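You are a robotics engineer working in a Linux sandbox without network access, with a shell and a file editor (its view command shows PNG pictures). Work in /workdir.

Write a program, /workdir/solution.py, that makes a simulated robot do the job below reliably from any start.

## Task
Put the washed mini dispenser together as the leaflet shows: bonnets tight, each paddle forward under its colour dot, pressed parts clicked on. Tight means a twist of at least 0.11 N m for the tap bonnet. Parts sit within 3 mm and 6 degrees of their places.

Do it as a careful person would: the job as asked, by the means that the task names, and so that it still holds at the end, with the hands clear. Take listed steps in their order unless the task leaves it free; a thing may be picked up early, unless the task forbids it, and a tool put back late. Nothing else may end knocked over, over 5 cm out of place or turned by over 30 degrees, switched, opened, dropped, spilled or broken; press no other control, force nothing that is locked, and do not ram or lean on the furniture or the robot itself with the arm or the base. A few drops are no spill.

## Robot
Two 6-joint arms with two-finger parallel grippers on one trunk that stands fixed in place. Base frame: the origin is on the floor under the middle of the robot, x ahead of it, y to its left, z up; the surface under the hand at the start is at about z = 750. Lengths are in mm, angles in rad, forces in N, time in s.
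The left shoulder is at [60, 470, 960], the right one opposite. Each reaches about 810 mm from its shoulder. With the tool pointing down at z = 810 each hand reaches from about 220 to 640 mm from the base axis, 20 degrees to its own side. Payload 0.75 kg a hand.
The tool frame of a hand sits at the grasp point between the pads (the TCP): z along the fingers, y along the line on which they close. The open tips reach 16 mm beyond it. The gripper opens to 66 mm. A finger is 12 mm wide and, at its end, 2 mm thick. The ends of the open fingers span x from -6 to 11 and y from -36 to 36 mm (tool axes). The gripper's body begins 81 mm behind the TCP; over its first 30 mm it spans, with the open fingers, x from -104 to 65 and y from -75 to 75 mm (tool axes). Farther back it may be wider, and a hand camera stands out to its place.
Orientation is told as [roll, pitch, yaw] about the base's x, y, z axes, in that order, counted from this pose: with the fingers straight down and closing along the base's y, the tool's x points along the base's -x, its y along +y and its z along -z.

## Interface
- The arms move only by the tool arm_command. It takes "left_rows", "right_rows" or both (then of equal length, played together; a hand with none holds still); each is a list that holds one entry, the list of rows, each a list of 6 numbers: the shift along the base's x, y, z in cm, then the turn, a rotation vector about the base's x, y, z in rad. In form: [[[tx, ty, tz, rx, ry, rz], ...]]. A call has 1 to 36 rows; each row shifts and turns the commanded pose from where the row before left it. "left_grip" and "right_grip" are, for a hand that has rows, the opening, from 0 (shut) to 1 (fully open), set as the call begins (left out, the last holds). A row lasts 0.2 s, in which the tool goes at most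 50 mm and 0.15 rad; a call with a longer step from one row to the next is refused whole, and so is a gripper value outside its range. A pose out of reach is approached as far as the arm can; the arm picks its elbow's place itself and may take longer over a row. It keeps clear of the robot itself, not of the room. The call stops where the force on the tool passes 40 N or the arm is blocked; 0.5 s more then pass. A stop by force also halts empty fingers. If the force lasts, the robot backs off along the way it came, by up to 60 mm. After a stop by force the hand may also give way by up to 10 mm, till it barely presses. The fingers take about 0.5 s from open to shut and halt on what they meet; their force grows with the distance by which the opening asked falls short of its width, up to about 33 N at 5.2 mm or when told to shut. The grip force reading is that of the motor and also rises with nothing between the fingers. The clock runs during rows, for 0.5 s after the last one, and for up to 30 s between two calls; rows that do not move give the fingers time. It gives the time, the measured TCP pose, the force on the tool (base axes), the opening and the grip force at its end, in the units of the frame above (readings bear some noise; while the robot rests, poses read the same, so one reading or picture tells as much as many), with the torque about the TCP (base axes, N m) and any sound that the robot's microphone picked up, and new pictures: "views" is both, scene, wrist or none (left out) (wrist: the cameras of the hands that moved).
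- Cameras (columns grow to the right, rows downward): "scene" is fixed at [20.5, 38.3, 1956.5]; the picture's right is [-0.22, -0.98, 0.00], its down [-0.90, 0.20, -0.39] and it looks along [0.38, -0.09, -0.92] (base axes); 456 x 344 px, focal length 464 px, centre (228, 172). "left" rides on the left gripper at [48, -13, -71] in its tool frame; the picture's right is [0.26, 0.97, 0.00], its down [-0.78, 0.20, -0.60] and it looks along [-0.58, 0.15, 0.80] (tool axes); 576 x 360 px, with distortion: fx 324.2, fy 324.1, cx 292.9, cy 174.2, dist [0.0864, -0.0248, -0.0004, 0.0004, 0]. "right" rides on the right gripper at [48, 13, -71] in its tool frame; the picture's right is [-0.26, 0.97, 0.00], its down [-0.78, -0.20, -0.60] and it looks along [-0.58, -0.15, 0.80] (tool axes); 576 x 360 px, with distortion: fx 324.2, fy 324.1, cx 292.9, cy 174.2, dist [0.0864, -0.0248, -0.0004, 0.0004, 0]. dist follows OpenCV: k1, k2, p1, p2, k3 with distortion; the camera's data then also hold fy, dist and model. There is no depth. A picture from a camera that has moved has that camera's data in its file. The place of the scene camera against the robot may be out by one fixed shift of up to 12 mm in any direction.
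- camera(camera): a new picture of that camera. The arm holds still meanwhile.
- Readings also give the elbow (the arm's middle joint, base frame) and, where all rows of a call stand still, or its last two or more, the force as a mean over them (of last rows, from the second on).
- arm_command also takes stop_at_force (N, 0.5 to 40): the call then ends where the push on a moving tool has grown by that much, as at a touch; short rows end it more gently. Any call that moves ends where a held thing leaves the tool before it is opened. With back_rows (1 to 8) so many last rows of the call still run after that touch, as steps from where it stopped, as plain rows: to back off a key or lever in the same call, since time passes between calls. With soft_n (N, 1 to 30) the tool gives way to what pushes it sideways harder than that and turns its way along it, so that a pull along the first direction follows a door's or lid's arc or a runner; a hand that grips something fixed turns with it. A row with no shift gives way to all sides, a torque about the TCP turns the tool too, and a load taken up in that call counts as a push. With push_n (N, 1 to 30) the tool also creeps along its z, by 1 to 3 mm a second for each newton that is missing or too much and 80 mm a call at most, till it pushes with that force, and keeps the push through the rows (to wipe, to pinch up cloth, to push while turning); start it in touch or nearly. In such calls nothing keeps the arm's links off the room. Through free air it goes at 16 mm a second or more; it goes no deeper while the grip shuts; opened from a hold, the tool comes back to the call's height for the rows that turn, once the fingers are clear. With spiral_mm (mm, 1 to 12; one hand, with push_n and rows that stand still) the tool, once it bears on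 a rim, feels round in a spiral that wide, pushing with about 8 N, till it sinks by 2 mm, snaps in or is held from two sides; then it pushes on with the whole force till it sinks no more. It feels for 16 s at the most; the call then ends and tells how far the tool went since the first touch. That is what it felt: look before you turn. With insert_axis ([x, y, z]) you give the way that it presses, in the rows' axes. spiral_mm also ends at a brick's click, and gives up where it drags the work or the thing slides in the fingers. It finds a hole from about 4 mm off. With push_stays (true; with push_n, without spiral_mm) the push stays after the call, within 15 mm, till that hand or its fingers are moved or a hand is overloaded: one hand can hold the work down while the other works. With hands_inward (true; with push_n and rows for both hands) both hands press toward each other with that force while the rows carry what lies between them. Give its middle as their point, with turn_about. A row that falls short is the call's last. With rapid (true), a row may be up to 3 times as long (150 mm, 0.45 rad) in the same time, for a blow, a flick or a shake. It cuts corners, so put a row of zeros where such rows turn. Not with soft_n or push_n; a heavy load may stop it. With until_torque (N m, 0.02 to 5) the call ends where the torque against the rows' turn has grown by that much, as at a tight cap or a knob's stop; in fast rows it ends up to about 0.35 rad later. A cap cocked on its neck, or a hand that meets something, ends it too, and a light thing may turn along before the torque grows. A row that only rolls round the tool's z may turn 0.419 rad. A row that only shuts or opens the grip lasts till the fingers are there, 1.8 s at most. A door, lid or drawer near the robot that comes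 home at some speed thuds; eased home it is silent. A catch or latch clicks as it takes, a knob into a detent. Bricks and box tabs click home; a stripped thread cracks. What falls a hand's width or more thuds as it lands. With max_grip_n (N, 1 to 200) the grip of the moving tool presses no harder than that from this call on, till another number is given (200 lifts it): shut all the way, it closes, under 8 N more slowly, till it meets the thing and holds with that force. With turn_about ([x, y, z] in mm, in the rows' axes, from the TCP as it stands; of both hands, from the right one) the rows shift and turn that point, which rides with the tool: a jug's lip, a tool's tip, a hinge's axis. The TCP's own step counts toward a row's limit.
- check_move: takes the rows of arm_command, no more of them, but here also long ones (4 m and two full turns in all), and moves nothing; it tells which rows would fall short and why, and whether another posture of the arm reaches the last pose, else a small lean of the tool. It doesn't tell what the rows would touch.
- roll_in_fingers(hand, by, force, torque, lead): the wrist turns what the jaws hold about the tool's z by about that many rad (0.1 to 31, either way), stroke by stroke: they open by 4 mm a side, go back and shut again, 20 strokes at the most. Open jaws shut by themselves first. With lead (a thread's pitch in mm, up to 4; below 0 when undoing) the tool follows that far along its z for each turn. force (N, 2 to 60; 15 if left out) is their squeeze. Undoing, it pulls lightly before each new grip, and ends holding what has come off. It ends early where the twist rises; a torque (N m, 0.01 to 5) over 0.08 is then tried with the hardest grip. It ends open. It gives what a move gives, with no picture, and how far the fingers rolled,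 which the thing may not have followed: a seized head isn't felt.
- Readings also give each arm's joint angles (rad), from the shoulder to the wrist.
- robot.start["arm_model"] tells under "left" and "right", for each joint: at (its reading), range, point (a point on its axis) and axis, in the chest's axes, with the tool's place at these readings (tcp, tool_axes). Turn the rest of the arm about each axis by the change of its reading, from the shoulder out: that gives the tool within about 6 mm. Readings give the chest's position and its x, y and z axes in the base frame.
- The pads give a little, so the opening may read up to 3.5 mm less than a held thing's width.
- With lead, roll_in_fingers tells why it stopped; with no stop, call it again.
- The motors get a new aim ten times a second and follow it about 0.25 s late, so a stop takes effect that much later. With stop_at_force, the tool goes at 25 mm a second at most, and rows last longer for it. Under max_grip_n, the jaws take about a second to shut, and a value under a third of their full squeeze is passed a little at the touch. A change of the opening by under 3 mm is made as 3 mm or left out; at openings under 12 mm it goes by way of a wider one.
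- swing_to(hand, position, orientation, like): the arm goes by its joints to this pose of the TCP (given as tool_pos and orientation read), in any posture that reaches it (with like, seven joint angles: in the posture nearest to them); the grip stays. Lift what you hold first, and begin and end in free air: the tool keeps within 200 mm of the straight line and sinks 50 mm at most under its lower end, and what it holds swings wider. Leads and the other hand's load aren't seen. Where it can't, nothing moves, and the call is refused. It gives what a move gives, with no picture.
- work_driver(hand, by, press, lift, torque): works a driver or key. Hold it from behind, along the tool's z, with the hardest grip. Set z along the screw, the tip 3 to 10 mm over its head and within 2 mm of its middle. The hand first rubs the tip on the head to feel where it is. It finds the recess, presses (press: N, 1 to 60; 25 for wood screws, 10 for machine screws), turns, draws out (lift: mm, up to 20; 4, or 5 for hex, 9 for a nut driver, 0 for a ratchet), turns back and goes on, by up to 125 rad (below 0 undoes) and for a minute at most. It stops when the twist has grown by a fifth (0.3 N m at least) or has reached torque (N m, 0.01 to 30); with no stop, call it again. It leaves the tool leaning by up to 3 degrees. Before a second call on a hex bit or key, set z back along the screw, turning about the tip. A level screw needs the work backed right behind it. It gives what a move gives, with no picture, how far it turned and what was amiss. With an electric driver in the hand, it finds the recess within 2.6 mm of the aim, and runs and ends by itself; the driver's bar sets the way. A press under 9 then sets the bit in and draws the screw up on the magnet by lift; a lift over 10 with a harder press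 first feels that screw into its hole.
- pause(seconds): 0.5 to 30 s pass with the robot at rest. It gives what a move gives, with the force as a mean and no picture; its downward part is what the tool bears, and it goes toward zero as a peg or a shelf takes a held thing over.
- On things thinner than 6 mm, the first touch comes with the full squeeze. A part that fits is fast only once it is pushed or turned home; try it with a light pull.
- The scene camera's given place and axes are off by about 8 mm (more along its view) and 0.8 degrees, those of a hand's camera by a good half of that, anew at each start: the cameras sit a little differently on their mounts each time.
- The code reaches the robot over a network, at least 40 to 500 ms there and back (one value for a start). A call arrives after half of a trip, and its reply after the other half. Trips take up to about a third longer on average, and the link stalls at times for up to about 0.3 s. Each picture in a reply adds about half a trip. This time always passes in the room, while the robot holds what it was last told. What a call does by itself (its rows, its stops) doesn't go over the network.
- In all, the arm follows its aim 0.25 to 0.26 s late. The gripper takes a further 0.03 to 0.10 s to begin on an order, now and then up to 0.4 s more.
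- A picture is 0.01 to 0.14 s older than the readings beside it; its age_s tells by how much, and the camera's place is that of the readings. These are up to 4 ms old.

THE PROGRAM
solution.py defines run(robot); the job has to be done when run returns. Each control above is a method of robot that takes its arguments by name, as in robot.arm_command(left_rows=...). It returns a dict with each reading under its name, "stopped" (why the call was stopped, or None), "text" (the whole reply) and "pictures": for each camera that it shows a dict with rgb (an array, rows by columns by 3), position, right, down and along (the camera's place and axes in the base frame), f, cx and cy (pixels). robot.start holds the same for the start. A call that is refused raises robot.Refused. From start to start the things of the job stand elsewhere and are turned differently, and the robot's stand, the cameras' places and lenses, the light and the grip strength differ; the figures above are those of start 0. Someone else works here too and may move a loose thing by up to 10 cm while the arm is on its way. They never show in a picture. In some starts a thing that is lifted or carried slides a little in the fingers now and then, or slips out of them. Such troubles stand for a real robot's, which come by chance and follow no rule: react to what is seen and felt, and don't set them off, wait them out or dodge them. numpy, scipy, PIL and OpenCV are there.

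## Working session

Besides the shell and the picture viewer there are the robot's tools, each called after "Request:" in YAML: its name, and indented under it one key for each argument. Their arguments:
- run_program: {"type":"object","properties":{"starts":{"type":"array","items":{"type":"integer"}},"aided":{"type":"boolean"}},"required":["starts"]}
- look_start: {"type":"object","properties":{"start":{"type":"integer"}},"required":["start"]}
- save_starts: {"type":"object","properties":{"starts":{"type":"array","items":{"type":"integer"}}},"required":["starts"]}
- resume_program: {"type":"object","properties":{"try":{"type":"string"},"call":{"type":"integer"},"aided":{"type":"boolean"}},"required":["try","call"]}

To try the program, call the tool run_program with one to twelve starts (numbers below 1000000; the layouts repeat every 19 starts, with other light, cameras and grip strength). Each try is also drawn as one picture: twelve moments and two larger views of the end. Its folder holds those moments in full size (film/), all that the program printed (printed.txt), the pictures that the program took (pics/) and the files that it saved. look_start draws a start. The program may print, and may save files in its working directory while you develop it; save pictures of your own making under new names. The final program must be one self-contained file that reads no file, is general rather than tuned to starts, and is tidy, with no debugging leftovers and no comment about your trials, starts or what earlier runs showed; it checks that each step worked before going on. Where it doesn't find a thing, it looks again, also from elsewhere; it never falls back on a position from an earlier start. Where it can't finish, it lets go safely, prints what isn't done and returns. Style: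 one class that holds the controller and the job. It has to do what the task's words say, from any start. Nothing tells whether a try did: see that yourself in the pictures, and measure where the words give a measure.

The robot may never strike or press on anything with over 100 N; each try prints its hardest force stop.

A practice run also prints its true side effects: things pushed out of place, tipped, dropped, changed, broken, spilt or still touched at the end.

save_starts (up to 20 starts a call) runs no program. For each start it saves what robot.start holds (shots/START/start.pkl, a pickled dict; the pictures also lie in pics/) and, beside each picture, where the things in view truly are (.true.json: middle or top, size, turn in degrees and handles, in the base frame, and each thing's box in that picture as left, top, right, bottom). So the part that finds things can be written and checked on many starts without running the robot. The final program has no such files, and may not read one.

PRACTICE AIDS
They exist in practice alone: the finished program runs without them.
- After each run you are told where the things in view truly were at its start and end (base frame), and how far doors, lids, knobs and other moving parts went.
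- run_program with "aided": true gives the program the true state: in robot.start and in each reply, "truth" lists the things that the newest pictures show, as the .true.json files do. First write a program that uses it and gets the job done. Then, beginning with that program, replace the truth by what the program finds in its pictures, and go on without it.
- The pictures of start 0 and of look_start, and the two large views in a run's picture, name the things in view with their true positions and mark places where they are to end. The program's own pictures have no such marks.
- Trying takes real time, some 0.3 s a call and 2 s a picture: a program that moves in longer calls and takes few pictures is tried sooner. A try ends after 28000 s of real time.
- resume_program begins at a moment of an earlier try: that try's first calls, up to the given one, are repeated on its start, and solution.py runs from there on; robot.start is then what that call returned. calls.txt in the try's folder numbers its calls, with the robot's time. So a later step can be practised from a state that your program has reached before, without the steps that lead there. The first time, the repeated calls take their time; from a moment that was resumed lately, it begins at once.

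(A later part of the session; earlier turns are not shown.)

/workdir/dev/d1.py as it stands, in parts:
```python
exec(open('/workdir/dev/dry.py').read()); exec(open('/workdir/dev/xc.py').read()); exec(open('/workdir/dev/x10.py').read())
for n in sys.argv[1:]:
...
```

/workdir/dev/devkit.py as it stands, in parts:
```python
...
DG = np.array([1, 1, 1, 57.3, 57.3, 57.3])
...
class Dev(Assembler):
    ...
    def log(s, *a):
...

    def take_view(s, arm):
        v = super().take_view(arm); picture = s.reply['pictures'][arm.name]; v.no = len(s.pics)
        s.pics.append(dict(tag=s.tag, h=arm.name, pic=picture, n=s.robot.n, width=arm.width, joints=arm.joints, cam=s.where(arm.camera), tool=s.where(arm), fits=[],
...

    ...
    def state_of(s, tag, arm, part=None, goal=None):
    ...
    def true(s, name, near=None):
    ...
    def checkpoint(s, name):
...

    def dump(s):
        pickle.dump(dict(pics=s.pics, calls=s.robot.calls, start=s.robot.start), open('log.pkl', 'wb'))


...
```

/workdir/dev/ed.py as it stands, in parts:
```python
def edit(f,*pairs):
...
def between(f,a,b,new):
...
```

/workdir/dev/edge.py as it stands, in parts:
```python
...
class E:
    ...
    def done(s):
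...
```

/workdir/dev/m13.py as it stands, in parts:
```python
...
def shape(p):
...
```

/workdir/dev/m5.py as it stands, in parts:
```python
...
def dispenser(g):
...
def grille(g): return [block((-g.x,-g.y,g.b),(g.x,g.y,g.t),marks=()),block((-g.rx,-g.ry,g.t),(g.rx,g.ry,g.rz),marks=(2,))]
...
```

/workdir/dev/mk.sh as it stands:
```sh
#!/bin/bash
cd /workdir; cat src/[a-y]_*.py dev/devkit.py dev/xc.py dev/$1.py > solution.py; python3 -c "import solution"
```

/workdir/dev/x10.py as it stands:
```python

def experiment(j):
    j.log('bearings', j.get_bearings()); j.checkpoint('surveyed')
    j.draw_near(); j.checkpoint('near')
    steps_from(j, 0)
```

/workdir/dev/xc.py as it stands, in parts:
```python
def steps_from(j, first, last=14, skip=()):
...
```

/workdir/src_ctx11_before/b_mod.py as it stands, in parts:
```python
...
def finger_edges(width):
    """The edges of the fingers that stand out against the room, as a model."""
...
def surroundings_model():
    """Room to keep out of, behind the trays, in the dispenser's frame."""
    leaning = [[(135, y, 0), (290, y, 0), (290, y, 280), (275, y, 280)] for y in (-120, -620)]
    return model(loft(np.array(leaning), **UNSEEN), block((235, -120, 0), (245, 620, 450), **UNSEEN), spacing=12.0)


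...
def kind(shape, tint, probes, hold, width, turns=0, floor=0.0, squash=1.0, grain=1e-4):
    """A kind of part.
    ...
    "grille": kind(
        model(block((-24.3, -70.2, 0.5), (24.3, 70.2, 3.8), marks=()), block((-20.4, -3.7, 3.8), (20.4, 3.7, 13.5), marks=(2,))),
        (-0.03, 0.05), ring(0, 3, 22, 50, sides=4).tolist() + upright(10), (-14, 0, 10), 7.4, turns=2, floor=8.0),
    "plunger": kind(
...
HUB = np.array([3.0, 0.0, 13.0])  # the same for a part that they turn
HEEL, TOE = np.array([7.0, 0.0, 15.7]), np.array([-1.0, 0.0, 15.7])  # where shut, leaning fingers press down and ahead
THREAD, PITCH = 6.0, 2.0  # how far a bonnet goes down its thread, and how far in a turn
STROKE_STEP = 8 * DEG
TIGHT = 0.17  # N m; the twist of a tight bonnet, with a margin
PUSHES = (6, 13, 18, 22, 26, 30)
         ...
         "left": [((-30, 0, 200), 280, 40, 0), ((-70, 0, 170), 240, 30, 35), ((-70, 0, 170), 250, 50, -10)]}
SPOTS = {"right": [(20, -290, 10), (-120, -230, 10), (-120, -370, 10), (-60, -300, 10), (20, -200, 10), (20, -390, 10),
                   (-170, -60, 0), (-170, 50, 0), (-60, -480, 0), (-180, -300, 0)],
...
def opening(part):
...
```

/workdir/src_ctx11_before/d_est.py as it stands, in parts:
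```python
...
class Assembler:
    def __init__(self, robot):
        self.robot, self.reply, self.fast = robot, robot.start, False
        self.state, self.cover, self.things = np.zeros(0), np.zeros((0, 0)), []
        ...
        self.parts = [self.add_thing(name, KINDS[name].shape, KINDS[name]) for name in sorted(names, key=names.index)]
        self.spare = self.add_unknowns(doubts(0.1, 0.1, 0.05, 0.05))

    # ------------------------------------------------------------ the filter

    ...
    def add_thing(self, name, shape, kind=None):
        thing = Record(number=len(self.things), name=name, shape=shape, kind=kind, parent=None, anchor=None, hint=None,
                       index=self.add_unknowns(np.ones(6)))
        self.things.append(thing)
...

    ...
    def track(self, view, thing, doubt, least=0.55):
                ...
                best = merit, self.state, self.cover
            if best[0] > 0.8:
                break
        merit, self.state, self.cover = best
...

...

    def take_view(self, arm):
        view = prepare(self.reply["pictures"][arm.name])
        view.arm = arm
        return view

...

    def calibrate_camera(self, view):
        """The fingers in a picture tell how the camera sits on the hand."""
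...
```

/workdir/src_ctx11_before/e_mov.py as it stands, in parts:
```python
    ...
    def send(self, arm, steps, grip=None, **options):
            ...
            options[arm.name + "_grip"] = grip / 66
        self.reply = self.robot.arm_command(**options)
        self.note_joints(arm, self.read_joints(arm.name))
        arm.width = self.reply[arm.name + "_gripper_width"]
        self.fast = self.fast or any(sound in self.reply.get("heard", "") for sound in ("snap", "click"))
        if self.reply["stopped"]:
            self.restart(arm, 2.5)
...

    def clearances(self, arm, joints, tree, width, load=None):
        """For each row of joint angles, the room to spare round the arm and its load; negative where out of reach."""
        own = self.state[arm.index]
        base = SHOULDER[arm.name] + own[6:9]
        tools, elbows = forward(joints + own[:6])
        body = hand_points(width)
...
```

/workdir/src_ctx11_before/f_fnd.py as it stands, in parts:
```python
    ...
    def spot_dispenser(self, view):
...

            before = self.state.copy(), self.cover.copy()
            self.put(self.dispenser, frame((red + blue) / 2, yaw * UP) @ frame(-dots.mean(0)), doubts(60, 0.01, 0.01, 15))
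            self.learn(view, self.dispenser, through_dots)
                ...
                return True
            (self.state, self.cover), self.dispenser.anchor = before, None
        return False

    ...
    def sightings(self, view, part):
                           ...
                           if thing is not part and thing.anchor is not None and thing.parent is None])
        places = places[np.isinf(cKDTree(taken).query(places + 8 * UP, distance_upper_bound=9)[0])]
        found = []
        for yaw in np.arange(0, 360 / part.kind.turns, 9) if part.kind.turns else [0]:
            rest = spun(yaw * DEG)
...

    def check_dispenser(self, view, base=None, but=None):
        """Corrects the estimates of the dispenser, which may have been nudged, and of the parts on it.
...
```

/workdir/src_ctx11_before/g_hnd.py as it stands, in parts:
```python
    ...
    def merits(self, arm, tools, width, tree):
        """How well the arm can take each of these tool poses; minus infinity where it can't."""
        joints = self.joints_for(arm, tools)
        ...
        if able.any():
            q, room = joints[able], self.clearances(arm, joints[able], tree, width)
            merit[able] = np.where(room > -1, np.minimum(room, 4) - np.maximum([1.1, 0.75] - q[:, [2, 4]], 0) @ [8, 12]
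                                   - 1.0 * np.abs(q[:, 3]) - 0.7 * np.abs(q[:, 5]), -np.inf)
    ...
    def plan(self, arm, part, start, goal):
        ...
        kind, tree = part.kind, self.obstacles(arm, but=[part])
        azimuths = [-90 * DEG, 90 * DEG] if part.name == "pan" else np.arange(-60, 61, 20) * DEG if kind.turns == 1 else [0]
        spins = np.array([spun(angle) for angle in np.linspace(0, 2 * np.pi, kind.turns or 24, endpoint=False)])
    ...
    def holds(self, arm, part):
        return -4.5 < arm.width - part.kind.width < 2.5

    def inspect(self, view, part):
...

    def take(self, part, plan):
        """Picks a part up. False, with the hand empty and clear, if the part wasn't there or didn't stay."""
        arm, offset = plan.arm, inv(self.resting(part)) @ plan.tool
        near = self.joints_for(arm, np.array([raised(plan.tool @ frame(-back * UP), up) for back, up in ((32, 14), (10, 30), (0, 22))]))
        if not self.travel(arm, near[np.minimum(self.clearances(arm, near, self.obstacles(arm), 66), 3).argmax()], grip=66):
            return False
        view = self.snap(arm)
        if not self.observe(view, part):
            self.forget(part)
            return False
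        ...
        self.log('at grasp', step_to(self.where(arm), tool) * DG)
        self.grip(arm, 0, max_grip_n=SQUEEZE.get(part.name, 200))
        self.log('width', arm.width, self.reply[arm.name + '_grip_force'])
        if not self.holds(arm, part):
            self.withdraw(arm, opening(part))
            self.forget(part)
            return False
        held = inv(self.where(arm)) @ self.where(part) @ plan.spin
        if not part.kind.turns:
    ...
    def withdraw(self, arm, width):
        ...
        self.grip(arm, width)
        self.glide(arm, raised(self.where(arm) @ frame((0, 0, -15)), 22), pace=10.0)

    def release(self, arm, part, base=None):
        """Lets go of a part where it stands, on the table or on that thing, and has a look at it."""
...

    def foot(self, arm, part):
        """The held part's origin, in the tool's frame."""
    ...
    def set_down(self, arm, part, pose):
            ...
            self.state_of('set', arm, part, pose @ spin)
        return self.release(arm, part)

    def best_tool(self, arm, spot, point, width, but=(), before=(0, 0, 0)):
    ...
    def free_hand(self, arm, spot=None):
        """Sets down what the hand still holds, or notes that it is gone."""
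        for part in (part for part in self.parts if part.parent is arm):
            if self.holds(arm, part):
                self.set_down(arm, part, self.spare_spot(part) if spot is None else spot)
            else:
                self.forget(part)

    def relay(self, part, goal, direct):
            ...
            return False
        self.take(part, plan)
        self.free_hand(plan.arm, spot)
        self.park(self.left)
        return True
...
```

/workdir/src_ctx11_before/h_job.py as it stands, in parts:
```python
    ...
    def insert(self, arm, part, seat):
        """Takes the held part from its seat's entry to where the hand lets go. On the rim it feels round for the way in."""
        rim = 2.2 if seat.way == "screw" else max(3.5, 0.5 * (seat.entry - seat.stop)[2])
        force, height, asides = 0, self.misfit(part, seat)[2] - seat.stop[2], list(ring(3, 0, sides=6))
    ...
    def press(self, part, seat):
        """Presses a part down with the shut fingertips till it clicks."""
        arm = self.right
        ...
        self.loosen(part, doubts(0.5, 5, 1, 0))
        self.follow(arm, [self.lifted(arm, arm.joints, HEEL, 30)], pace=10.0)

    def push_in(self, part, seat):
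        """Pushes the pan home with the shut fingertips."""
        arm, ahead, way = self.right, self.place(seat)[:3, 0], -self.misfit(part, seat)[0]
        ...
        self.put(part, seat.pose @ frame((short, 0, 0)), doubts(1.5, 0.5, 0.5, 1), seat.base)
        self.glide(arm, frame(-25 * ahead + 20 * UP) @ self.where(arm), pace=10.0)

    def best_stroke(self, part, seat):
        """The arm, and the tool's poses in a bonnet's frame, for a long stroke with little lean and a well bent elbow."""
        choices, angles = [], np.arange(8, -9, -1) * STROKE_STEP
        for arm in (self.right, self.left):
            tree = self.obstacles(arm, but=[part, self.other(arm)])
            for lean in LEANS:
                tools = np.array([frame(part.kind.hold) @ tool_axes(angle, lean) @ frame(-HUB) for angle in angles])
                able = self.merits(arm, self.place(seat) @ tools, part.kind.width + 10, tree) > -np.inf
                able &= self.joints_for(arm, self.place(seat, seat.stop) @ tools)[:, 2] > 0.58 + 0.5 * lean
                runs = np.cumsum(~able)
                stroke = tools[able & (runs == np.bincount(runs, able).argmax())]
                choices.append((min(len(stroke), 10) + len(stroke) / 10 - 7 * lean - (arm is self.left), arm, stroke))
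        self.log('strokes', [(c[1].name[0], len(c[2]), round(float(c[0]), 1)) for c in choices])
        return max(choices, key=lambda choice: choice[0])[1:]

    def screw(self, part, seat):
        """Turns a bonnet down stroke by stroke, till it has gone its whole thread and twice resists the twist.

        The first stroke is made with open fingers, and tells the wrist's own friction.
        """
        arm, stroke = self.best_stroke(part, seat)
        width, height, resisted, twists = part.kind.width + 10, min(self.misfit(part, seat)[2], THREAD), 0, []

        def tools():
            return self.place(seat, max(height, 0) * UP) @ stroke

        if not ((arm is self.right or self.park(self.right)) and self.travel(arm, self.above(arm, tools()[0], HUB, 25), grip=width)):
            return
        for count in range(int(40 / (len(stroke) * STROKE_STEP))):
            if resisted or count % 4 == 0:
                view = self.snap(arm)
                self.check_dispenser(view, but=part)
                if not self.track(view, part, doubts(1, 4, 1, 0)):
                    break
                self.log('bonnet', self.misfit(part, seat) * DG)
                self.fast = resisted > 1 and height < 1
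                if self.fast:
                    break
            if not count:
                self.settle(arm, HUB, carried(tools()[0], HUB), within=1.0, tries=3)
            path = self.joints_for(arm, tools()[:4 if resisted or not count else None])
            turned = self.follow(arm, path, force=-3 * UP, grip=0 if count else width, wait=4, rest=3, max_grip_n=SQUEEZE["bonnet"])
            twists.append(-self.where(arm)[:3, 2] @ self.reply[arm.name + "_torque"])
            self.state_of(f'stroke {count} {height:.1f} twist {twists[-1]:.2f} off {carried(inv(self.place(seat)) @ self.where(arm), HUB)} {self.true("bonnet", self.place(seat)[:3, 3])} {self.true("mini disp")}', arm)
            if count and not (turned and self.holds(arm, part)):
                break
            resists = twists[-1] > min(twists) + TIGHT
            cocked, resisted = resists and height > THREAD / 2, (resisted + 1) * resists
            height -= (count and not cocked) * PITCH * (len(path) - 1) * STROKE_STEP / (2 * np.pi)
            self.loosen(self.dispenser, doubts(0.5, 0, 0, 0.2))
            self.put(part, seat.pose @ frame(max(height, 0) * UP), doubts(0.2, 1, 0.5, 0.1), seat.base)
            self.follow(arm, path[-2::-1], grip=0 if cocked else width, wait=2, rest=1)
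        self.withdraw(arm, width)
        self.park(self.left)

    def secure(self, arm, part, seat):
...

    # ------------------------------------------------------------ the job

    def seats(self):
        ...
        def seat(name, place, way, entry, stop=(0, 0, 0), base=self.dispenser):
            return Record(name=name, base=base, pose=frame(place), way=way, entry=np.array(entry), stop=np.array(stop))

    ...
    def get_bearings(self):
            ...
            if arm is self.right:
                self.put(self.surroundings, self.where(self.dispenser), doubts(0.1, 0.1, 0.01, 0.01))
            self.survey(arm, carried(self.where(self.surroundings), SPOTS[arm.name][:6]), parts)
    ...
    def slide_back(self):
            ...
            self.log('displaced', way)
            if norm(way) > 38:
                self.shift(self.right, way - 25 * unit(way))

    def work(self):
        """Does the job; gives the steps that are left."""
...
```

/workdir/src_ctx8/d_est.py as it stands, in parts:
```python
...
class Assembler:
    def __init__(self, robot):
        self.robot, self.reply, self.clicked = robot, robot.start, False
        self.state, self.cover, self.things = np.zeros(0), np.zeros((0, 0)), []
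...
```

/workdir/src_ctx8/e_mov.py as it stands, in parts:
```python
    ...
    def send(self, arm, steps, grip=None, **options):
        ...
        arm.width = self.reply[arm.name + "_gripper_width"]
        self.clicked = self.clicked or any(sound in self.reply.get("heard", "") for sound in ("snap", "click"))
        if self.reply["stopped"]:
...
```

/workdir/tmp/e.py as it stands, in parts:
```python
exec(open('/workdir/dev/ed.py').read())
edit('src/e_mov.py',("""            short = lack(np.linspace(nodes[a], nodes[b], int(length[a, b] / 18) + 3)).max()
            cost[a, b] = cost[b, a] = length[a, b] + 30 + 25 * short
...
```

```bash
cd /workdir; cat > tmp/e1.py <<'E'
exec(open('/workdir/dev/ed.py').read())
# 1 camera calibration
edit('src/d_est.py',
('''    def take_view(self, arm):
        view = prepare(self.reply["pictures"][arm.name])
''','''    def take_view(self, arm, **changes):
        view = prepare({**self.reply["pictures"][arm.name], **changes})
'''),
('''            if best[0] > 0.8:
''','''            if best[0] > 0.88:
'''),
('''self.robot, self.reply, self.fast = robot, robot.start, False''','''self.robot, self.reply, self.clicked = robot, robot.start, False'''),
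('''parent=None, anchor=None, hint=None,
                       index''','''parent=None, anchor=None, hint=None,
                       origin=None, fast=False, index'''))
between('src/d_est.py','    def calibrate_camera',None,'''    def calibrate_camera(self, arm):
        """The fingers tell how the camera sits on the hand.

        The brighter of two pictures has them before a light ground. The first fit is to their bare outline.
        """
        self.park(arm)
        rgb = np.maximum(self.robot.start["pictures"][arm.name]["rgb"], self.snap(arm).rgb.astype(np.uint8))
        fingers = Record(kind=None, parent=arm, anchor=np.eye(4), index=self.spare, shape=finger_edges(arm.width))
        for darkest in (0.6 * cv2.threshold(rgb[..., 1], 0, 255, cv2.THRESH_OTSU)[0], 0):
            self.loosen(arm.camera, MOUNT_DOUBT / 4)
            self.observe(self.take_view(arm, rgb=np.maximum(rgb, darkest)), fingers)
''')
# 2, 6 models
edit('src/b_mod.py',
('''        model(block((-24.3, -70.2, 0.5), (24.3, 70.2, 3.8), marks=()), block((-20.4, -3.7, 3.8), (20.4, 3.7, 13.5), marks=(2,))),
''','''        model(block((-20.2, -3.94, 0.75), (20.2, 3.94, 13.2), marks=(2,)),
              *[block((x - 1.85, -69.9, 0.45), (x + 1.85, 69.9, 3.55), marks=()) for x in (-22.35, 22.35)],
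              *[block((-21.5, y - 3.11, 0.75), (21.5, y + 3.11, 3.42), marks=())
                for y in np.outer([-1, 1], 12.26 + 10.93 * np.arange(6)).flat]),
'''),
('''    """Room to keep out of, behind the trays, in the dispenser's frame."""
    leaning = [[(135, y, 0), (290, y, 0), (290, y, 280), (275, y, 280)] for y in (-120, -620)]''',
'''    """Room to keep out of, behind the trays: the leaflet and the wall, from where the dispenser first stands."""
    leaning = [[(115, y, 0), (300, y, 0), (300, y, 280), (285, y, 280)] for y in (-120, -620)]'''),
('''SPOTS = {"right"''','''OVERVIEWS = [((-80, 0, 90), 270, 35, -20), ((-10, 0, 200), 260, 55, 10)]
SPOTS = {"right"'''))
# moving
edit('src/e_mov.py',
('''        self.reply = self.robot.arm_command(**options)
        self.note_joints''','''        try:
            self.reply = self.robot.arm_command(**options)
        except self.robot.Refused:
            self.reply = {**self.reply, "stopped": "refused"}
        self.note_joints'''),
('''self.fast = self.fast or any(''','''self.clicked = self.clicked or any('''),
('''    def clearances(self, arm, joints, tree, width, load=None):
        """For each row of joint angles, the room to spare round the arm and its load; negative where out of reach."""
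        own = self.state[arm.index]
        base = SHOULDER[arm.name] + own[6:9]
''','''    def clearances(self, arm, joints, tree, width, load=None, rise=0.0):
        """For each row of joint angles, the room to spare round the arm and its load; negative where out of reach."""
        own = self.state[arm.index]
        base = SHOULDER[arm.name] + own[6:9] + rise * UP
'''))
# finding
edit('src/f_fnd.py',
('''            before = self.state.copy(), self.cover.copy()
''','''            before = self.state.copy(), self.cover.copy(), self.dispenser.anchor
'''),
('''            (self.state, self.cover), self.dispenser.anchor = before, None
''','''            self.state, self.cover, self.dispenser.anchor = before
'''),
('''        places = places[np.isinf(cKDTree(taken).query(places + 8 * UP, distance_upper_bound=9)[0])]
''','''        places = places[np.isinf(cKDTree(taken).query(places + 8 * UP, distance_upper_bound=9)[0])]
        places = places[~hidden(carried(into, places), carried(into @ self.where(self.surroundings), self.surroundings.shape.faces))]
'''))
between('src/f_fnd.py','    def check_dispenser',None,'''    def fitted(self):
        return [part for part in self.parts if part.parent not in (None, self.left, self.right)]

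    def check_dispenser(self, view, base=None, but=None):
        """Corrects the estimates of the dispenser, which may have been nudged, and of the parts on it.

        A base is a part that counts even where little of it shows.
        """
        self.track(view, self.dispenser, doubts(5, 0, 0, 1.5), least=0.7)
        for part in self.fitted():
            if part is not but and (part is base or self.shown(view, part) > 0.6):
                self.observe(view, part)

    def look_over(self):
        """Looks from farther off where the dispenser and the parts on it are now; for the dispenser anew, if need be."""
        arm, seen = self.right, False
        for spot, distance, slope, swing in OVERVIEWS:
            view = self.look(arm, carried(self.where(self.dispenser), spot), distance, slope * DEG, swing * DEG)
            if view is not None and self.track(view, self.dispenser, doubts(15, 0, 0, 5), least=0.7):
                seen = True
                for part in self.fitted():
                    if self.shown(view, part) > 0.5:
                        self.track(view, part, doubts(5, 2, 1, 1), least=0.7)
        if not seen and self.find_dispenser(arm):
            self.calibrate(arm, VIEWS["right"])
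''')
E
python3 tmp/e1.py; grep -n "self.fast" src/*.py | head -30
```

```text
src/h_job.py:74:            if not self.fast:
src/h_job.py:129:                self.fast = resisted > 1 and height < 1
src/h_job.py:130:                if self.fast:
src/h_job.py:151:        self.fast = False
src/h_job.py:153:            if not self.fast:
src/h_job.py:172:        return ((self.fast or not due) and norm(misfit[:3]) < 2.8 * slack
```

```bash
cd /workdir; for f in $(grep -l "stroke 1 " runs/*/dev.txt); do echo $f; grep "stroke [0-9]\|strokes" $f | sed 's/.*\] strokes/\nS/; s/.*stroke \([0-9]*\) \([-0-9.]*\) twist \([-0-9.]*\).*/\1:\2:\3/' | tr '\n' ' ' | sed 's/ S /\n   S /g' | cut -c1-900; echo; done | tail -40
```

```text
runs/030_start3/dev.txt

   S [16. 64.] [ -inf  -inf  -inf  -inf  -inf  -inf  -inf  -inf  -inf  -inf -1.01 -0.09  0.62  1.18  1.61  1.93  2.09] [426 334s] stroke 0 6.0 [0.18, 0.03, 0.12] <[379.0, 51.0, 929.0] yaw -33.0 tilt 0 z [916.0, 942.0]> F [ -4.5 -10.4   2.8] w 31.6 q3 0.56 lag [ 6. 31. -6. -5.  7. 10.] Tz 0.12   [429 374s] stroke 1 6.0 [-0.18, 0.2, -0.02] <[379.0, 51.0, 928.0] yaw -80.0 tilt 0 z [915.0, 941.0]> F [ 2.8  4.7 11. ] w 32.4 q3 0.57 lag [ 3. 33. -6. -3.  8. 10.] Tz -0.02   [431 413s] stroke 2 5.7 [-0.11, 0.22, -0.01] <[379.0, 51.0, 928.0] yaw -125.0 tilt 0 z [915.0, 941.0]> F [-0.5 -2.1  7.5] w 31.6 q3 0.55 lag [ 4. 28.  5. -3. -1.  4.] Tz -0.01   [433 444s] stroke 3 5.5 [0.05, 0.02, 0.1] <[379.0, 51.0, 928.0] yaw -173.0 tilt 0 z [915.0, 941.0]> F [ -8.4 -17.9   2.6] w 32.1 q3 0.57 lag [  4.  38. -15.   1.  13.  10.] Tz 0.1   [435 471s] stroke 4 5.3 [0.14, -0.03, 0.11] <[379.0, 51.0, 928.0] ya
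   S [-48.  64.] [-3.42 -3.51 -0.58  1.46  1.76  2.06  2.35  2.64  2.91  3.17  3.36  3.47  3.59  3.71  1.84  1.05 -0.22] [513 1182s] stroke 0 6.0 [0.15, -0.1, 0.06] <[374.0, -46.0, 933.0] yaw 83.0 tilt 2 z [920.0, 947.0]> F [ -7.4 -12.1   2.5] w 31.3 q3 0.91 lag [ 2. 33. -2.  3.  2.  5.] Tz 0.06   

runs/031_start3/dev.txt

   S [('r', 0, 0.0), ('r', 0, -1.0), ('r', 0, -1.8), ('r', 5, 2.9), ('r', 6, 3.5), ('r', 7, 4.3), ('r', 7, 3.9), ('r', 7, 3.5), ('r', 8, 4.2), ('r', 6, 1.1), ('l', 11, 10.1), ('l', 17, 9.7), ('l', 17, 8.9), ('l', 16, 8.0), ('l', 15, 7.4), ('l', 15, 7.1), ('l', 14, 6.6), ('l', 14, 6.2), ('l', 14, 5.8), ('l', 9, 3.4)] [432 142s] stroke 0 6.0 [-0.13, -0.34, 0.03] <[379.0, 52.0, 929.0] yaw 96.0 tilt 0 z [916.0, 942.0]> <[466.0, -3.0, 870.0] yaw -94.0 tilt 0 z [750.0, 989.0]> <[670.0, -625.0, 930.0] yaw 180.0 tilt 90 z [910.0, 950.0]> F [-9.6 12.8 -8.7] w 31.3 q3 0.97 lag [-0.  7. -1. -0.  0.  8.] Tz 0.03   [434 171s] stroke 1 5.6 [-0.15, -0.24, 0.07] <[379.0, 52.0, 928.0] yaw 16.0 tilt 0 z [915.0, 941.0]> <[466.0, -3.0, 870.0] yaw -94.0 tilt 0 z [750.0, 989.0]> <[670.0, -625.0, 930.0] yaw 180.0 tilt 90 z [910.0, 950.0]> F [-4.   5.8  0. ] w 32.1 q3 0.97 lag [ 0.  7. -2. -1.  3.  9.] Tz 0.07 
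   S [('r', 0, 0.0), ('r', 0, -1.0), ('r', 4, 2.6), ('r', 6, 4.0), ('r', 7, 4.6), ('r', 8, 5.4), ('r', 8, 5.0), ('r', 8, 4.6), ('r', 8, 4.2), ('r', 6, 1.1), ('l', 11, 10.1), ('l', 17, 9.7), ('l', 16, 8.8), ('l', 15, 7.9), ('l', 14, 7.3), ('l', 14, 7.0), ('l', 14, 6.6), ('l', 13, 6.1), ('l', 13, 5.7), ('l', 9, 3.4)] [478 704s] stroke 0 0.6 [-0.09, -0.06, -0.05] <[384.0, 20.0, 923.0] yaw -177.0 tilt 0 z [910.0, 936.0]> <[476.0, -25.0, 870.0] yaw -88.0 tilt 0 z [750.0, 989.0]> <[670.0, -625.0, 930.0] yaw 180.0 tilt 90 z [910.0, 950.0]> F [-1.2  1.4 -0.1] w 0.0 q3 0.89 lag [0. 0. 0. 0. 0. 0.] Tz -0.05   [481 756s] stroke 1 0.2 [-0.07, -0.02, 0.01] <[386.0, 17.0, 923.0] yaw -176.0 tilt 0 z [910.0, 936.0]> <[478.0, -29.0, 870.0] yaw -89.0 tilt 0 z [750.0, 989.0]> <[670.0, -625.0, 930.0] yaw 180.0 tilt 90 z [910.0, 950.0]> F [-0.9  0.7  0.7] w 0.0 q3 0.82 lag [0. 0. 0. 0. 0. 0.] Tz 0.01   
   S [('r', 13, 11.3), ('r', 17, 10.7), ('r', 17, 9.9), ('r', 17, 9.1), ('r', 16, 8.5), ('r', 16, 8.2), ('r', 15, 7.7), ('r', 15, 7.3), ('r', 15, 6.9), ('r', 6, 1.1), ('l', 0, -1.0), ('l', 0, -2.0), ('l', 0, -2.8), ('l', 0, -3.6), ('l', 3, -0.8), ('l', 4, -0.0), ('l', 5, 0.7), ('l', 6, 1.4), ('l', 6, 1.0), ('l', 7, 1.2)] [514 938s] stroke 0 6.0 [0.11, 0.04, -0.01] <[387.0, -76.0, 929.0] yaw 175.0 tilt 0 z [916.0, 942.0]> <[478.0, -28.0, 870.0] yaw -90.0 tilt 0 z [750.0, 989.0]> F [ 4.   5.5 -0.5] w 31.3 q3 1.07 lag [-2. -3.  6. -2. -1.  6.] Tz -0.01   [516 987s] stroke 1 5.5 [0.04, 0.01, 0.03] <[387.0, -76.0, 928.0] yaw 80.0 tilt 0 z [915.0, 941.0]> <[478.0, -28.0, 870.0] yaw -90.0 tilt 0 z [750.0, 989.0]> F [0.5 0.5 4.2] w 32.1 q3 1.07 lag [ 2.  9.  9. -2. -6.  8.] Tz 0.03   [518 1020s] stroke 2 4.9 [0.22, -0.15, 0.09] <[387.0, -76.0, 927.0] yaw -16.0 tilt 0 z [914.0, 941.0]> <[478.0, -

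runs/032_start101/dev.txt

   S [('r', 0, 0.0), ('r', 0, -1.0), ('r', 0, -1.8), ('r', 4, 1.8), ('r', 6, 3.5), ('r', 7, 4.3), ('r', 7, 3.9), ('r', 8, 4.6), ('r', 8, 4.2), ('r', 5, 0.0), ('l', 0, -1.0), ('l', 0, -2.0), ('l', 0, -2.8), ('l', 2, -1.4), ('l', 7, 3.6), ('l', 7, 3.3), ('l', 8, 4.0), ('l', 8, 3.6), ('l', 9, 4.3), ('l', 5, -1.0)] 0:6.0:-0.05 1:6.0:-0.08 2:5.7:-0.06 3:5.4:-0.08 4:5.1:-0.03 5:4.8:-0.01 6:4.4:-0.04 7:4.1:-0.06 8:3.8:0.03 9:3.5:-0.03 10:3.2:-0.00 11:2.9:0.10 12:2.6:-0.01 13:2.4:0.09 14:2.1:-0.01 15:1.8:-0.05 16:1.5:-0.09 17:1.2:0.04 18:0.9:-0.13 19:0.6:-0.05 20:0.3:0.28 21:-0.0:0.35 
   S [('r', 11, 11.1), ('r', 16, 10.6), ('r', 14, 9.6), ('r', 14, 8.8), ('r', 13, 8.2), ('r', 13, 7.9), ('r', 13, 7.5), ('r', 13, 7.1), ('r', 13, 6.7), ('r', 8, 3.3), ('l', 0, -1.0), ('l', 0, -2.0), ('l', 0, -2.8), ('l', 0, -3.6), ('l', 0, -4.1), ('l', 0, -4.4), ('l', 0, -4.8), ('l', 0, -5.2), ('l', 0, -5.6), ('l', 0, -6.5)] 0:6.0:-0.01 1:6.0:0.07 2:5.6:0.00 3:5.1:0.05 4:4.7:0.06 5:4.2:0.01 6:3.8:0.08 7:3.3:0.04 8:2.9:-0.02 9:2.4:0.05 10:2.0:0.06 11:1.6:0.04 12:1.1:0.02 13:0.7:0.06 14:0.2:0.47 15:-0.2:0.55 

runs/032_start107/dev.txt

   S [('r', 0, 0.0), ('r', 0, -1.0), ('r', 0, -1.8), ('r', 0, -2.6), ('r', 4, 1.3), ('r', 6, 3.2), ('r', 6, 2.8), ('r', 7, 3.5), ('r', 7, 3.1), ('r', 8, 3.3), ('l', 0, -1.0), ('l', 8, 6.8), ('l', 10, 8.2), ('l', 11, 7.5), ('l', 11, 7.0), ('l', 11, 6.7), ('l', 11, 6.3), ('l', 11, 5.9), ('l', 11, 5.5), ('l', 7, 1.2)] 0:6.0:0.03 1:6.0:0.05 2:5.6:0.04 3:5.2:-0.02 4:4.8:-0.04 5:4.4:0.04 6:4.0:0.04 7:3.6:0.02 8:3.2:0.03 9:2.8:-0.01 10:2.4:0.00 11:2.0:-0.04 12:1.6:0.02 13:1.2:0.09 14:0.8:-0.01 15:0.4:0.24 16:-0.0:0.35 
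   S [('r', 11, 11.1), ('r', 13, 10.3), ('r', 13, 9.5), ('r', 13, 8.7), ('r', 13, 8.2), ('r', 12, 7.8), ('r', 12, 7.4), ('r', 12, 7.0), ('r', 12, 6.6), ('r', 8, 3.3), ('l', 0, -1.0), ('l', 0, -2.0), ('l', 0, -2.8), ('l', 0, -3.6), ('l', 0, -4.1), ('l', 0, -4.4), ('l', 4, -0.4), ('l', 5, 0.3), ('l', 6, 1.0), ('l', 7, 1.2)] 0:6.0:-0.00 1:6.0:0.02 2:5.6:0.04 3:5.1:0.06 4:4.7:0.06 5:4.2:0.01 6:3.8:0.04 7:3.3:0.03 8:2.9:0.06 9:2.4:0.08 10:2.0:0.03 11:1.6:0.06 12:1.1:-0.00 13:0.7:0.03 14:0.2:0.31 15:-0.2:0.05 16:-0.4:0.19 17:-0.8:0.08 18:-0.9:0.13 19:-1.4:0.70 20:-1.8:0.09 21:-2.0:0.20 22:-2.4:0.12 23:-2.5:0.51 24:-3.0:0.11 25:-3.1:0.19 
   S [('r', 11, 11.1), ('r', 17, 10.7), ('r', 16, 9.8), ('r', 15, 8.9), ('r', 14, 8.3), ('r', 14, 8.0), ('r', 14, 7.6), ('r', 14, 7.2), ('r', 14, 6.8), ('r', 9, 4.4), ('l', 0, -1.0), ('l', 0, -2.0), ('l', 0, -2.8), ('l', 0, -3.6), ('l', 0, -4.1), ('l', 0, -4.4), ('l', 0, -4.8), ('l', 0, -5.2), ('l', 4, -1.2), ('l', 5, -1.0)] 0:0.4:0.08 1:0.4:0.04 
```

```bash
cd /workdir; cat > tmp/e2.py <<'E'
exec(open('/workdir/dev/ed.py').read())
edit('src/d_est.py',
('''self.robot, self.reply, self.clicked = robot, robot.start, False''','''self.robot, self.reply, self.fast = robot, robot.start, False'''),
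('''origin=None, fast=False, index''','''origin=None, index'''))
edit('src/e_mov.py',('''self.clicked = self.clicked or any(''','''self.fast = self.fast or any('''))
edit('src/g_hnd.py',
('''        """How well the arm can take each of these tool poses; minus infinity where it can't."""''',
 '''        """How well the arm can take each of these tool poses, from above; minus infinity where it can't."""'''),
('''            q, room = joints[able], self.clearances(arm, joints[able], tree, width)
''','''            q = joints[able]
            room = np.minimum(self.clearances(arm, q, tree, width), self.clearances(arm, q, tree, width, rise=28) + 1)
'''),
('''np.arange(-60, 61, 20) * DEG if kind.turns == 1''','''[-15 * DEG, 0, 15 * DEG] if kind.turns == 1'''),
('''        return -4.5 < arm.width - part.kind.width < 2.5
''','''        return -4.5 < arm.width - part.kind.width < 2.5 and self.reply[arm.name + "_grip_force"] > 3
'''),
('''        """Picks a part up. False, with the hand empty and clear, if the part wasn't there or didn't stay."""
        arm, offset = plan.arm, inv(self.resting(part)) @ plan.tool
        near = self.joints_for(arm, np.array([raised(plan.tool @ frame(-back * UP), up) for back, up in ((32, 14), (10, 30), (0, 22))]))
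        if not self.travel(arm, near[np.minimum(self.clearances(arm, near, self.obstacles(arm), 66), 3).argmax()], grip=66):
            return False
        view = self.snap(arm)
        if not self.observe(view, part):
''','''        """Picks a part up. False if it wasn't there, or doesn't show in the fingers."""
        arm, offset = plan.arm, inv(self.resting(part)) @ plan.tool
        if not self.travel(arm, self.joints_for(arm, self.backed(arm, plan.tool, ((32, 14), (10, 30), (0, 22)))), grip=66):
            return False
        view = self.snap(arm)
        if not self.track(view, part, doubts(8, 0, 0, 8 * bool(part.kind.turns)), least=0.65):
'''),
('''        self.grip(arm, 0, max_grip_n=SQUEEZE.get(part.name, 200))
        self.log('width', arm.width, self.reply[arm.name + '_grip_force'])
        if not self.holds(arm, part):
            self.withdraw(arm, opening(part))
            self.forget(part)
            return False
''','''        if norm(step_to(self.where(arm), tool)[:3]) < 3.8:
            self.grip(arm, 0, max_grip_n=SQUEEZE.get(part.name, 200))
        self.log('width', arm.width, self.reply[arm.name + '_grip_force'])
        if not self.holds(arm, part):
            self.withdraw(arm, opening(part))
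            self.confirm(arm, part)
            return False
        if part.parent is None:
            part.origin = self.resting(part)
'''),
('''    def take(self, part, plan):''','''    def backed(self, arm, tool, ways):
        """The tool's pose, drawn back and up in the first of these ways that leaves the open hand room."""
        tools = np.array([raised(tool @ frame(-back * UP), up) for back, up in ways])
        return tools[np.minimum(self.clearances(arm, self.joints_for(arm, tools), self.obstacles(arm), 66), 3).argmax()]

    def take(self, part, plan):'''),
('''        self.glide(arm, raised(self.where(arm) @ frame((0, 0, -15)), 22), pace=10.0)
''','''        self.glide(arm, self.backed(arm, self.where(arm), ((15, 22), (0, 32), (32, 6))), pace=10.0)
'''),
('''        return self.release(arm, part)
''','''        return self.release(arm, part, pose[2, 3])
'''),
('''        """Sets down what the hand still holds, or notes that it is gone."""
        for part in (part for part in self.parts if part.parent is arm):
            if self.holds(arm, part):
                self.set_down(arm, part, self.spare_spot(part) if spot is None else spot)
            else:
                self.forget(part)
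''','''        """Sets down what the hand still holds, at that spot or else where it came from; or notes that it is gone."""
        for part in (part for part in self.parts if part.parent is arm):
            for pose in (spot, part.origin, self.spare_spot(part)):
                if pose is not None and part.parent is arm and self.holds(arm, part):
                    self.set_down(arm, part, pose)
            if part.parent is arm and not self.holds(arm, part):
                self.forget(part)
'''),
('''        self.take(part, plan)
        self.free_hand(plan.arm, spot)
''','''        self.free_hand(plan.arm, spot if self.take(part, plan) else None)
'''))
between('src/g_hnd.py','    def release(','    def foot(','''    def release(self, arm, part, level, base=None):
        """Lets go of a part that is to rest at that level, on the table or on that thing, and has a look at it."""
        self.relax(arm)
        pose = self.resting(part)
        pose[2, 3], part.shape = level, part.kind.shape
        self.put(part, pose if base is None else inv(self.where(base)) @ pose, doubts(1.2, 0.8, 1, 1.5 if part.kind.turns else 0.1), base)
        self.withdraw(arm, part.kind.width + 14)
        return self.confirm(arm, part)

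    def confirm(self, arm, part):
        """Whether a part is about where it was left. Where it doesn't show well, more looks are taken from farther off."""
        for least, slope in ((0.72, None), (0.65, 55), (0.55, 35)):
            view = self.look(arm, carried(self.where(part), part.kind.hold), 200, slope * DEG) if slope else self.snap(arm, grip=66)
            if view is not None:
                if part.parent is not None:
                    self.check_dispenser(view, but=part)
                if self.track(view, part, doubts(5, 5, 4, 4 * bool(part.kind.turns)), least):
                    return True
        self.forget(part)
        return False

''')
edit('src/h_job.py',
('''        rim = 2.2 if seat.way == "screw" else''','''        rim = 2.2 if part.name in ("bonnet", "grille") else'''),
('''        """Presses a part down with the shut fingertips till it clicks."""''',
 '''        """Presses a part down with the shut fingertips till it clicks, or is down and doesn't yield to the full force."""'''),
('''        self.follow(arm, [self.lifted(arm, arm.joints, HEEL, 30)], pace=10.0)
''','''        self.follow(arm, [self.lifted(arm, arm.joints, HEEL, 30)], pace=10.0)
        if self.confirm(arm, part) and self.misfit(part, seat)[2] < 0.8:
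            self.fast = True
'''),
('''        self.glide(arm, frame(-25 * ahead + 20 * UP) @ self.where(arm), pace=10.0)
''','''        self.glide(arm, frame(-25 * ahead + 20 * UP) @ self.where(arm), pace=10.0)
        self.confirm(arm, part)
'''),
('''                able &= self.joints_for(arm, self.place(seat, seat.stop) @ tools)[:, 2] > 0.58 + 0.5 * lean
                runs = np.cumsum(~able)
                stroke = tools[able & (runs == np.bincount(runs, able).argmax())]
                choices.append((min(len(stroke), 10) + len(stroke) / 10 - 7 * lean - (arm is self.left), arm, stroke))
        self.log('strokes', [(c[1].name[0], len(c[2]), round(float(c[0]), 1)) for c in choices])
''','''                elbow = self.joints_for(arm, self.place(seat, seat.stop) @ tools)[:, 2]
                able &= elbow > 0.58 + 0.5 * lean
                runs = np.cumsum(~able)
                able &= runs == np.bincount(runs, able).argmax()
                merit = min(able.sum(), 10) + able.sum() / 10 - 5 * lean - 10 * (1 - elbow[able].min(initial=1)) - (arm is self.left)
                choices.append((merit, arm, tools[able]))
        self.log('strokes', [(c[1].name[0], len(c[2]), round(float(c[0]), 1)) for c in choices])
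'''),
('''for a long stroke with little lean and a well bent elbow."""''','''for a long stroke with a well bent elbow and little lean."""'''))
between('src/h_job.py','    def screw(','    # ------------------------------------------------------------ the job','''    def screw(self, part, seat):
        """Turns a bonnet down stroke by stroke, till it has gone its whole thread and resists the twist.

        The first stroke is made with open fingers; it and the free strokes tell the wrist's own friction.
        """
        arm, stroke = self.best_stroke(part, seat)
        width, height, resisted, free = part.kind.width + 10, min(self.misfit(part, seat)[2], THREAD), 0, []

        def tools():
            return self.place(seat, max(height, 0) * UP) @ stroke

        if len(stroke) < 3 or not (arm is self.right or self.park(self.right)):
            return
        if not self.travel(arm, self.above(arm, tools()[0], HUB, 25), grip=width):
            return
        for count in range(int(45 / (len(stroke) * STROKE_STEP))):
            if count % 4 == 0 or resisted > 1 or height < -1.5:
                view = self.snap(arm)
                self.check_dispenser(view, but=part)
                if not self.track(view, part, doubts(1, 4, 1, 0)):
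                    break
                self.log('bonnet', self.misfit(part, seat) * DG)
                if self.misfit(part, seat)[2] > max(height, 0) + 2:
                    height, resisted = min(self.misfit(part, seat)[2], THREAD), 0
                self.fast = resisted > 1 or height < -1.5
                if self.fast:
                    break
            if not count:
                self.settle(arm, HUB, carried(tools()[0], HUB), within=1.0, tries=3)
            path = self.joints_for(arm, tools())
            turned = self.follow(arm, path, force=-3 * UP, grip=0 if count else width, wait=4, rest=1, max_grip_n=SQUEEZE["bonnet"])
            twist = -self.where(arm)[:3, 2] @ self.reply[arm.name + "_torque"]
            self.state_of(f'stroke {count} {height:.1f} twist {twist:.2f} off {carried(inv(self.place(seat)) @ self.where(arm), HUB)} {self.true("bonnet", self.place(seat)[:3, 3])} {self.true("mini disp")}', arm)
            if count and not (turned and self.holds(arm, part)):
                break
            extra = twist - np.median(free) if free else 0
            cocked = extra > 2 * TIGHT and height > THREAD / 2
            resisted += extra > TIGHT and height < 1.2
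            free += [twist] * (extra <= TIGHT)
            height -= (count and not cocked) * PITCH * (len(path) - 1) * STROKE_STEP / (2 * np.pi)
            self.loosen(self.dispenser, doubts(0.5, 0, 0, 0.2))
            self.put(part, seat.pose @ frame(max(height, 0) * UP), doubts(0.2, 1, 0.5, 0.1), seat.base)
            self.follow(arm, path[-2::-1], grip=0 if cocked else width, wait=2, rest=1)
        self.withdraw(arm, width)
        if not self.fast:
            self.look_over()
        self.confirm(arm, part)
        self.park(self.left)

    def fetch(self, part, seat):
        """Gets a part into the right hand. False if that failed, or if the part first had to be set down in better reach."""
        goal = self.place(seat, seat.stop)
        plan = self.plan(self.right, part, self.resting(part), goal)
        if part.parent is None and plan.merit < -5 and self.relay(part, goal, plan.merit):
            return False
        if plan.merit > -np.inf and self.take(part, plan):
            return True
        self.free_hand(self.right)
        return False

    def set_in(self, part, seat):
        """Takes the held part into its seat, presses it if the fingers can follow it home, and lets go."""
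        arm = self.right
        for _ in range(2):
            if not self.bring(arm, part, seat):
                break
            if self.insert(arm, part, seat) or not self.holds(arm, part):
                self.fast = False
                for force in PUSHES if seat.way == "press" and not seat.stop[2] else ():
                    if self.holds(arm, part) and not self.fast:
                        self.lower(arm, part, seat, 3, force)
                self.release(arm, part, self.place(seat, seat.stop * (seat.way != "lay"))[2, 3], seat.base)
                return
            self.relax(arm)
        self.relax(arm)
        self.free_hand(arm)
        self.look_over()

    def entered(self, part, seat):
        """Whether a part stands in its seat's mouth, and only has to be made fast."""
        if part.parent is not seat.base or seat.way == "lay":
            return False
        misfit = self.misfit(part, seat)
        return (self.fast or (seat.way == "screw" and misfit[2] < THREAD / 2)
                or (np.abs(misfit) < [40 if seat.way == "slide" else 5, 5, 12, 0.15, 0.15, 0.07]).all())

    def seated(self, part, seat):
        """Whether a part shows in its seat. A click or a rising twist is needed where due, and vouches for the last millimetres."""
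        if part.parent is not seat.base:
            return False
        misfit, due = self.misfit(part, seat), seat.way in ("press", "screw")
        self.log('misfit', part.name, misfit * DG, self.fast, self.true(part.name, self.where(part)[:3, 3]), self.true('mini disp'))
        slack = 2 if due or part.name == "spring" else 1
        return ((self.fast or not due) and norm(misfit[:3]) < 2.8 * slack
                and norm(misfit[3:5]) < 5 * slack * DEG and abs(misfit[5]) < (3 + 1.5 * slack) * DEG)

    def fit(self, seat):
        """Fits a part in its seat, trying anew after what goes wrong. False if that didn't work."""
        spares = [seat.part] if seat.part else [part for part in self.parts if part.name == seat.name and part not in self.fitted()]
        self.fast = False
        for _ in range(12):
            part = min(spares, key=lambda part: (part.anchor is None, part.parent is None))
            if self.seated(part, seat):
                seat.part = part
                return True
            if part.anchor is None and not self.locate(part):
                break
            if self.entered(part, seat):
                {"press": self.press, "slide": self.push_in, "screw": self.screw}[seat.way](part, seat)
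            elif part.parent is self.right or self.fetch(part, seat):
                self.set_in(part, seat)
        seat.part = None
        return False

''')
edit('src/h_job.py',
('''way=way, entry=np.array(entry), stop=np.array(stop))''','''way=way, entry=np.array(entry), stop=np.array(stop), part=None)'''),
('''        for arm in (self.right, self.left):
            self.calibrate_camera(self.take_view(arm))
        if not (self.park(self.left) and self.find_dispenser(self.right)):
''','''        for arm in (self.left, self.right):
            self.calibrate_camera(arm)
        if not self.find_dispenser(self.right):
'''),
('''self.put(self.surroundings, self.where(self.dispenser), doubts''','''self.put(self.surroundings, frame(self.where(self.dispenser)[:3, 3]), doubts'''),
('''            if norm(way) > 38:
                self.shift(self.right, way - 25 * unit(way))''','''            if norm(way) > 32:
                self.shift(self.right, way - 22 * unit(way))'''))
between('src/h_job.py','    def work(',None,'''    def do_step(self, seat):
        """One step of the leaflet. The dispenser goes back before the pan goes in, and the pan is checked again under the grille."""
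        if seat.name == "pan":
            self.slide_back()
        if not self.fit(seat):
            return False
        if seat.name == "grille":
            self.look_over()
            return self.fit(next(step for step in self.steps if step.name == "pan"))
        return True

    def work(self):
        """Does the job, takes the hands away, and gives the steps that aren't done."""
        if self.get_bearings():
            self.checkpoint('surveyed')
            self.draw_near()
            if all(self.do_step(seat) for seat in self.steps):
                self.look_over()
        for arm in (self.right, self.left):
            self.free_hand(arm)
            self.park(arm)
        self.fast = True
        return [seat for seat in self.steps if not (seat.part and self.seated(seat.part, seat))]
''')
edit('src/d_est.py',('''        self.spare = self.add_unknowns(doubts(0.1, 0.1, 0.05, 0.05))
''','''        self.spare = self.add_unknowns(doubts(0.1, 0.1, 0.05, 0.05))
        self.steps = self.seats()
'''))
edit('src/b_mod.py',('TIGHT = 0.17','TIGHT = 0.15'))
edit('dev/devkit.py',
('''    def take_view(s, arm):
        v = super().take_view(arm);''','''    def take_view(s, arm, **k):
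        v = super().take_view(arm, **k);'''),
('''    def dump(s):''','''    def do_step(s, seat):
        k = [q is seat for q in s.steps].index(True); s.tag = seat.name; s.log('STEP', k, s.tag)
        ok = super().do_step(seat)
        if ok: s.checkpoint(f'done {k} {s.tag}')
        else: s.log('FAILED', k); print('FAILED', k, s.tag)
        return ok

    def dump(s):'''))
open('/workdir/dev/xc.py','w').write('''def steps_from(j, first, last=14):
    if all(j.do_step(seat) for seat in j.steps[first:last]): j.look_over(); j.log('FINISHED')
    j.park(j.right); j.snap(j.right)
''')
open('/workdir/dev/x10.py','w').write('''
def experiment(j):
    left = j.work(); j.log('LEFT' if left else 'FINISHED', [s.name for s in left]); print('left', [s.name for s in left])
''')
E
python3 tmp/e2.py; cat dev/d1.py
```

```text
exec(open('/workdir/dev/dry.py').read()); exec(open('/workdir/dev/xc.py').read()); exec(open('/workdir/dev/x10.py').read())
for n in sys.argv[1:]:
    j=Dry(int(n)); j.verbose=True; t=time.time(); print('=== start',n)
    experiment(j); print('total',j.calls,j.rows,time.time()-t)
```

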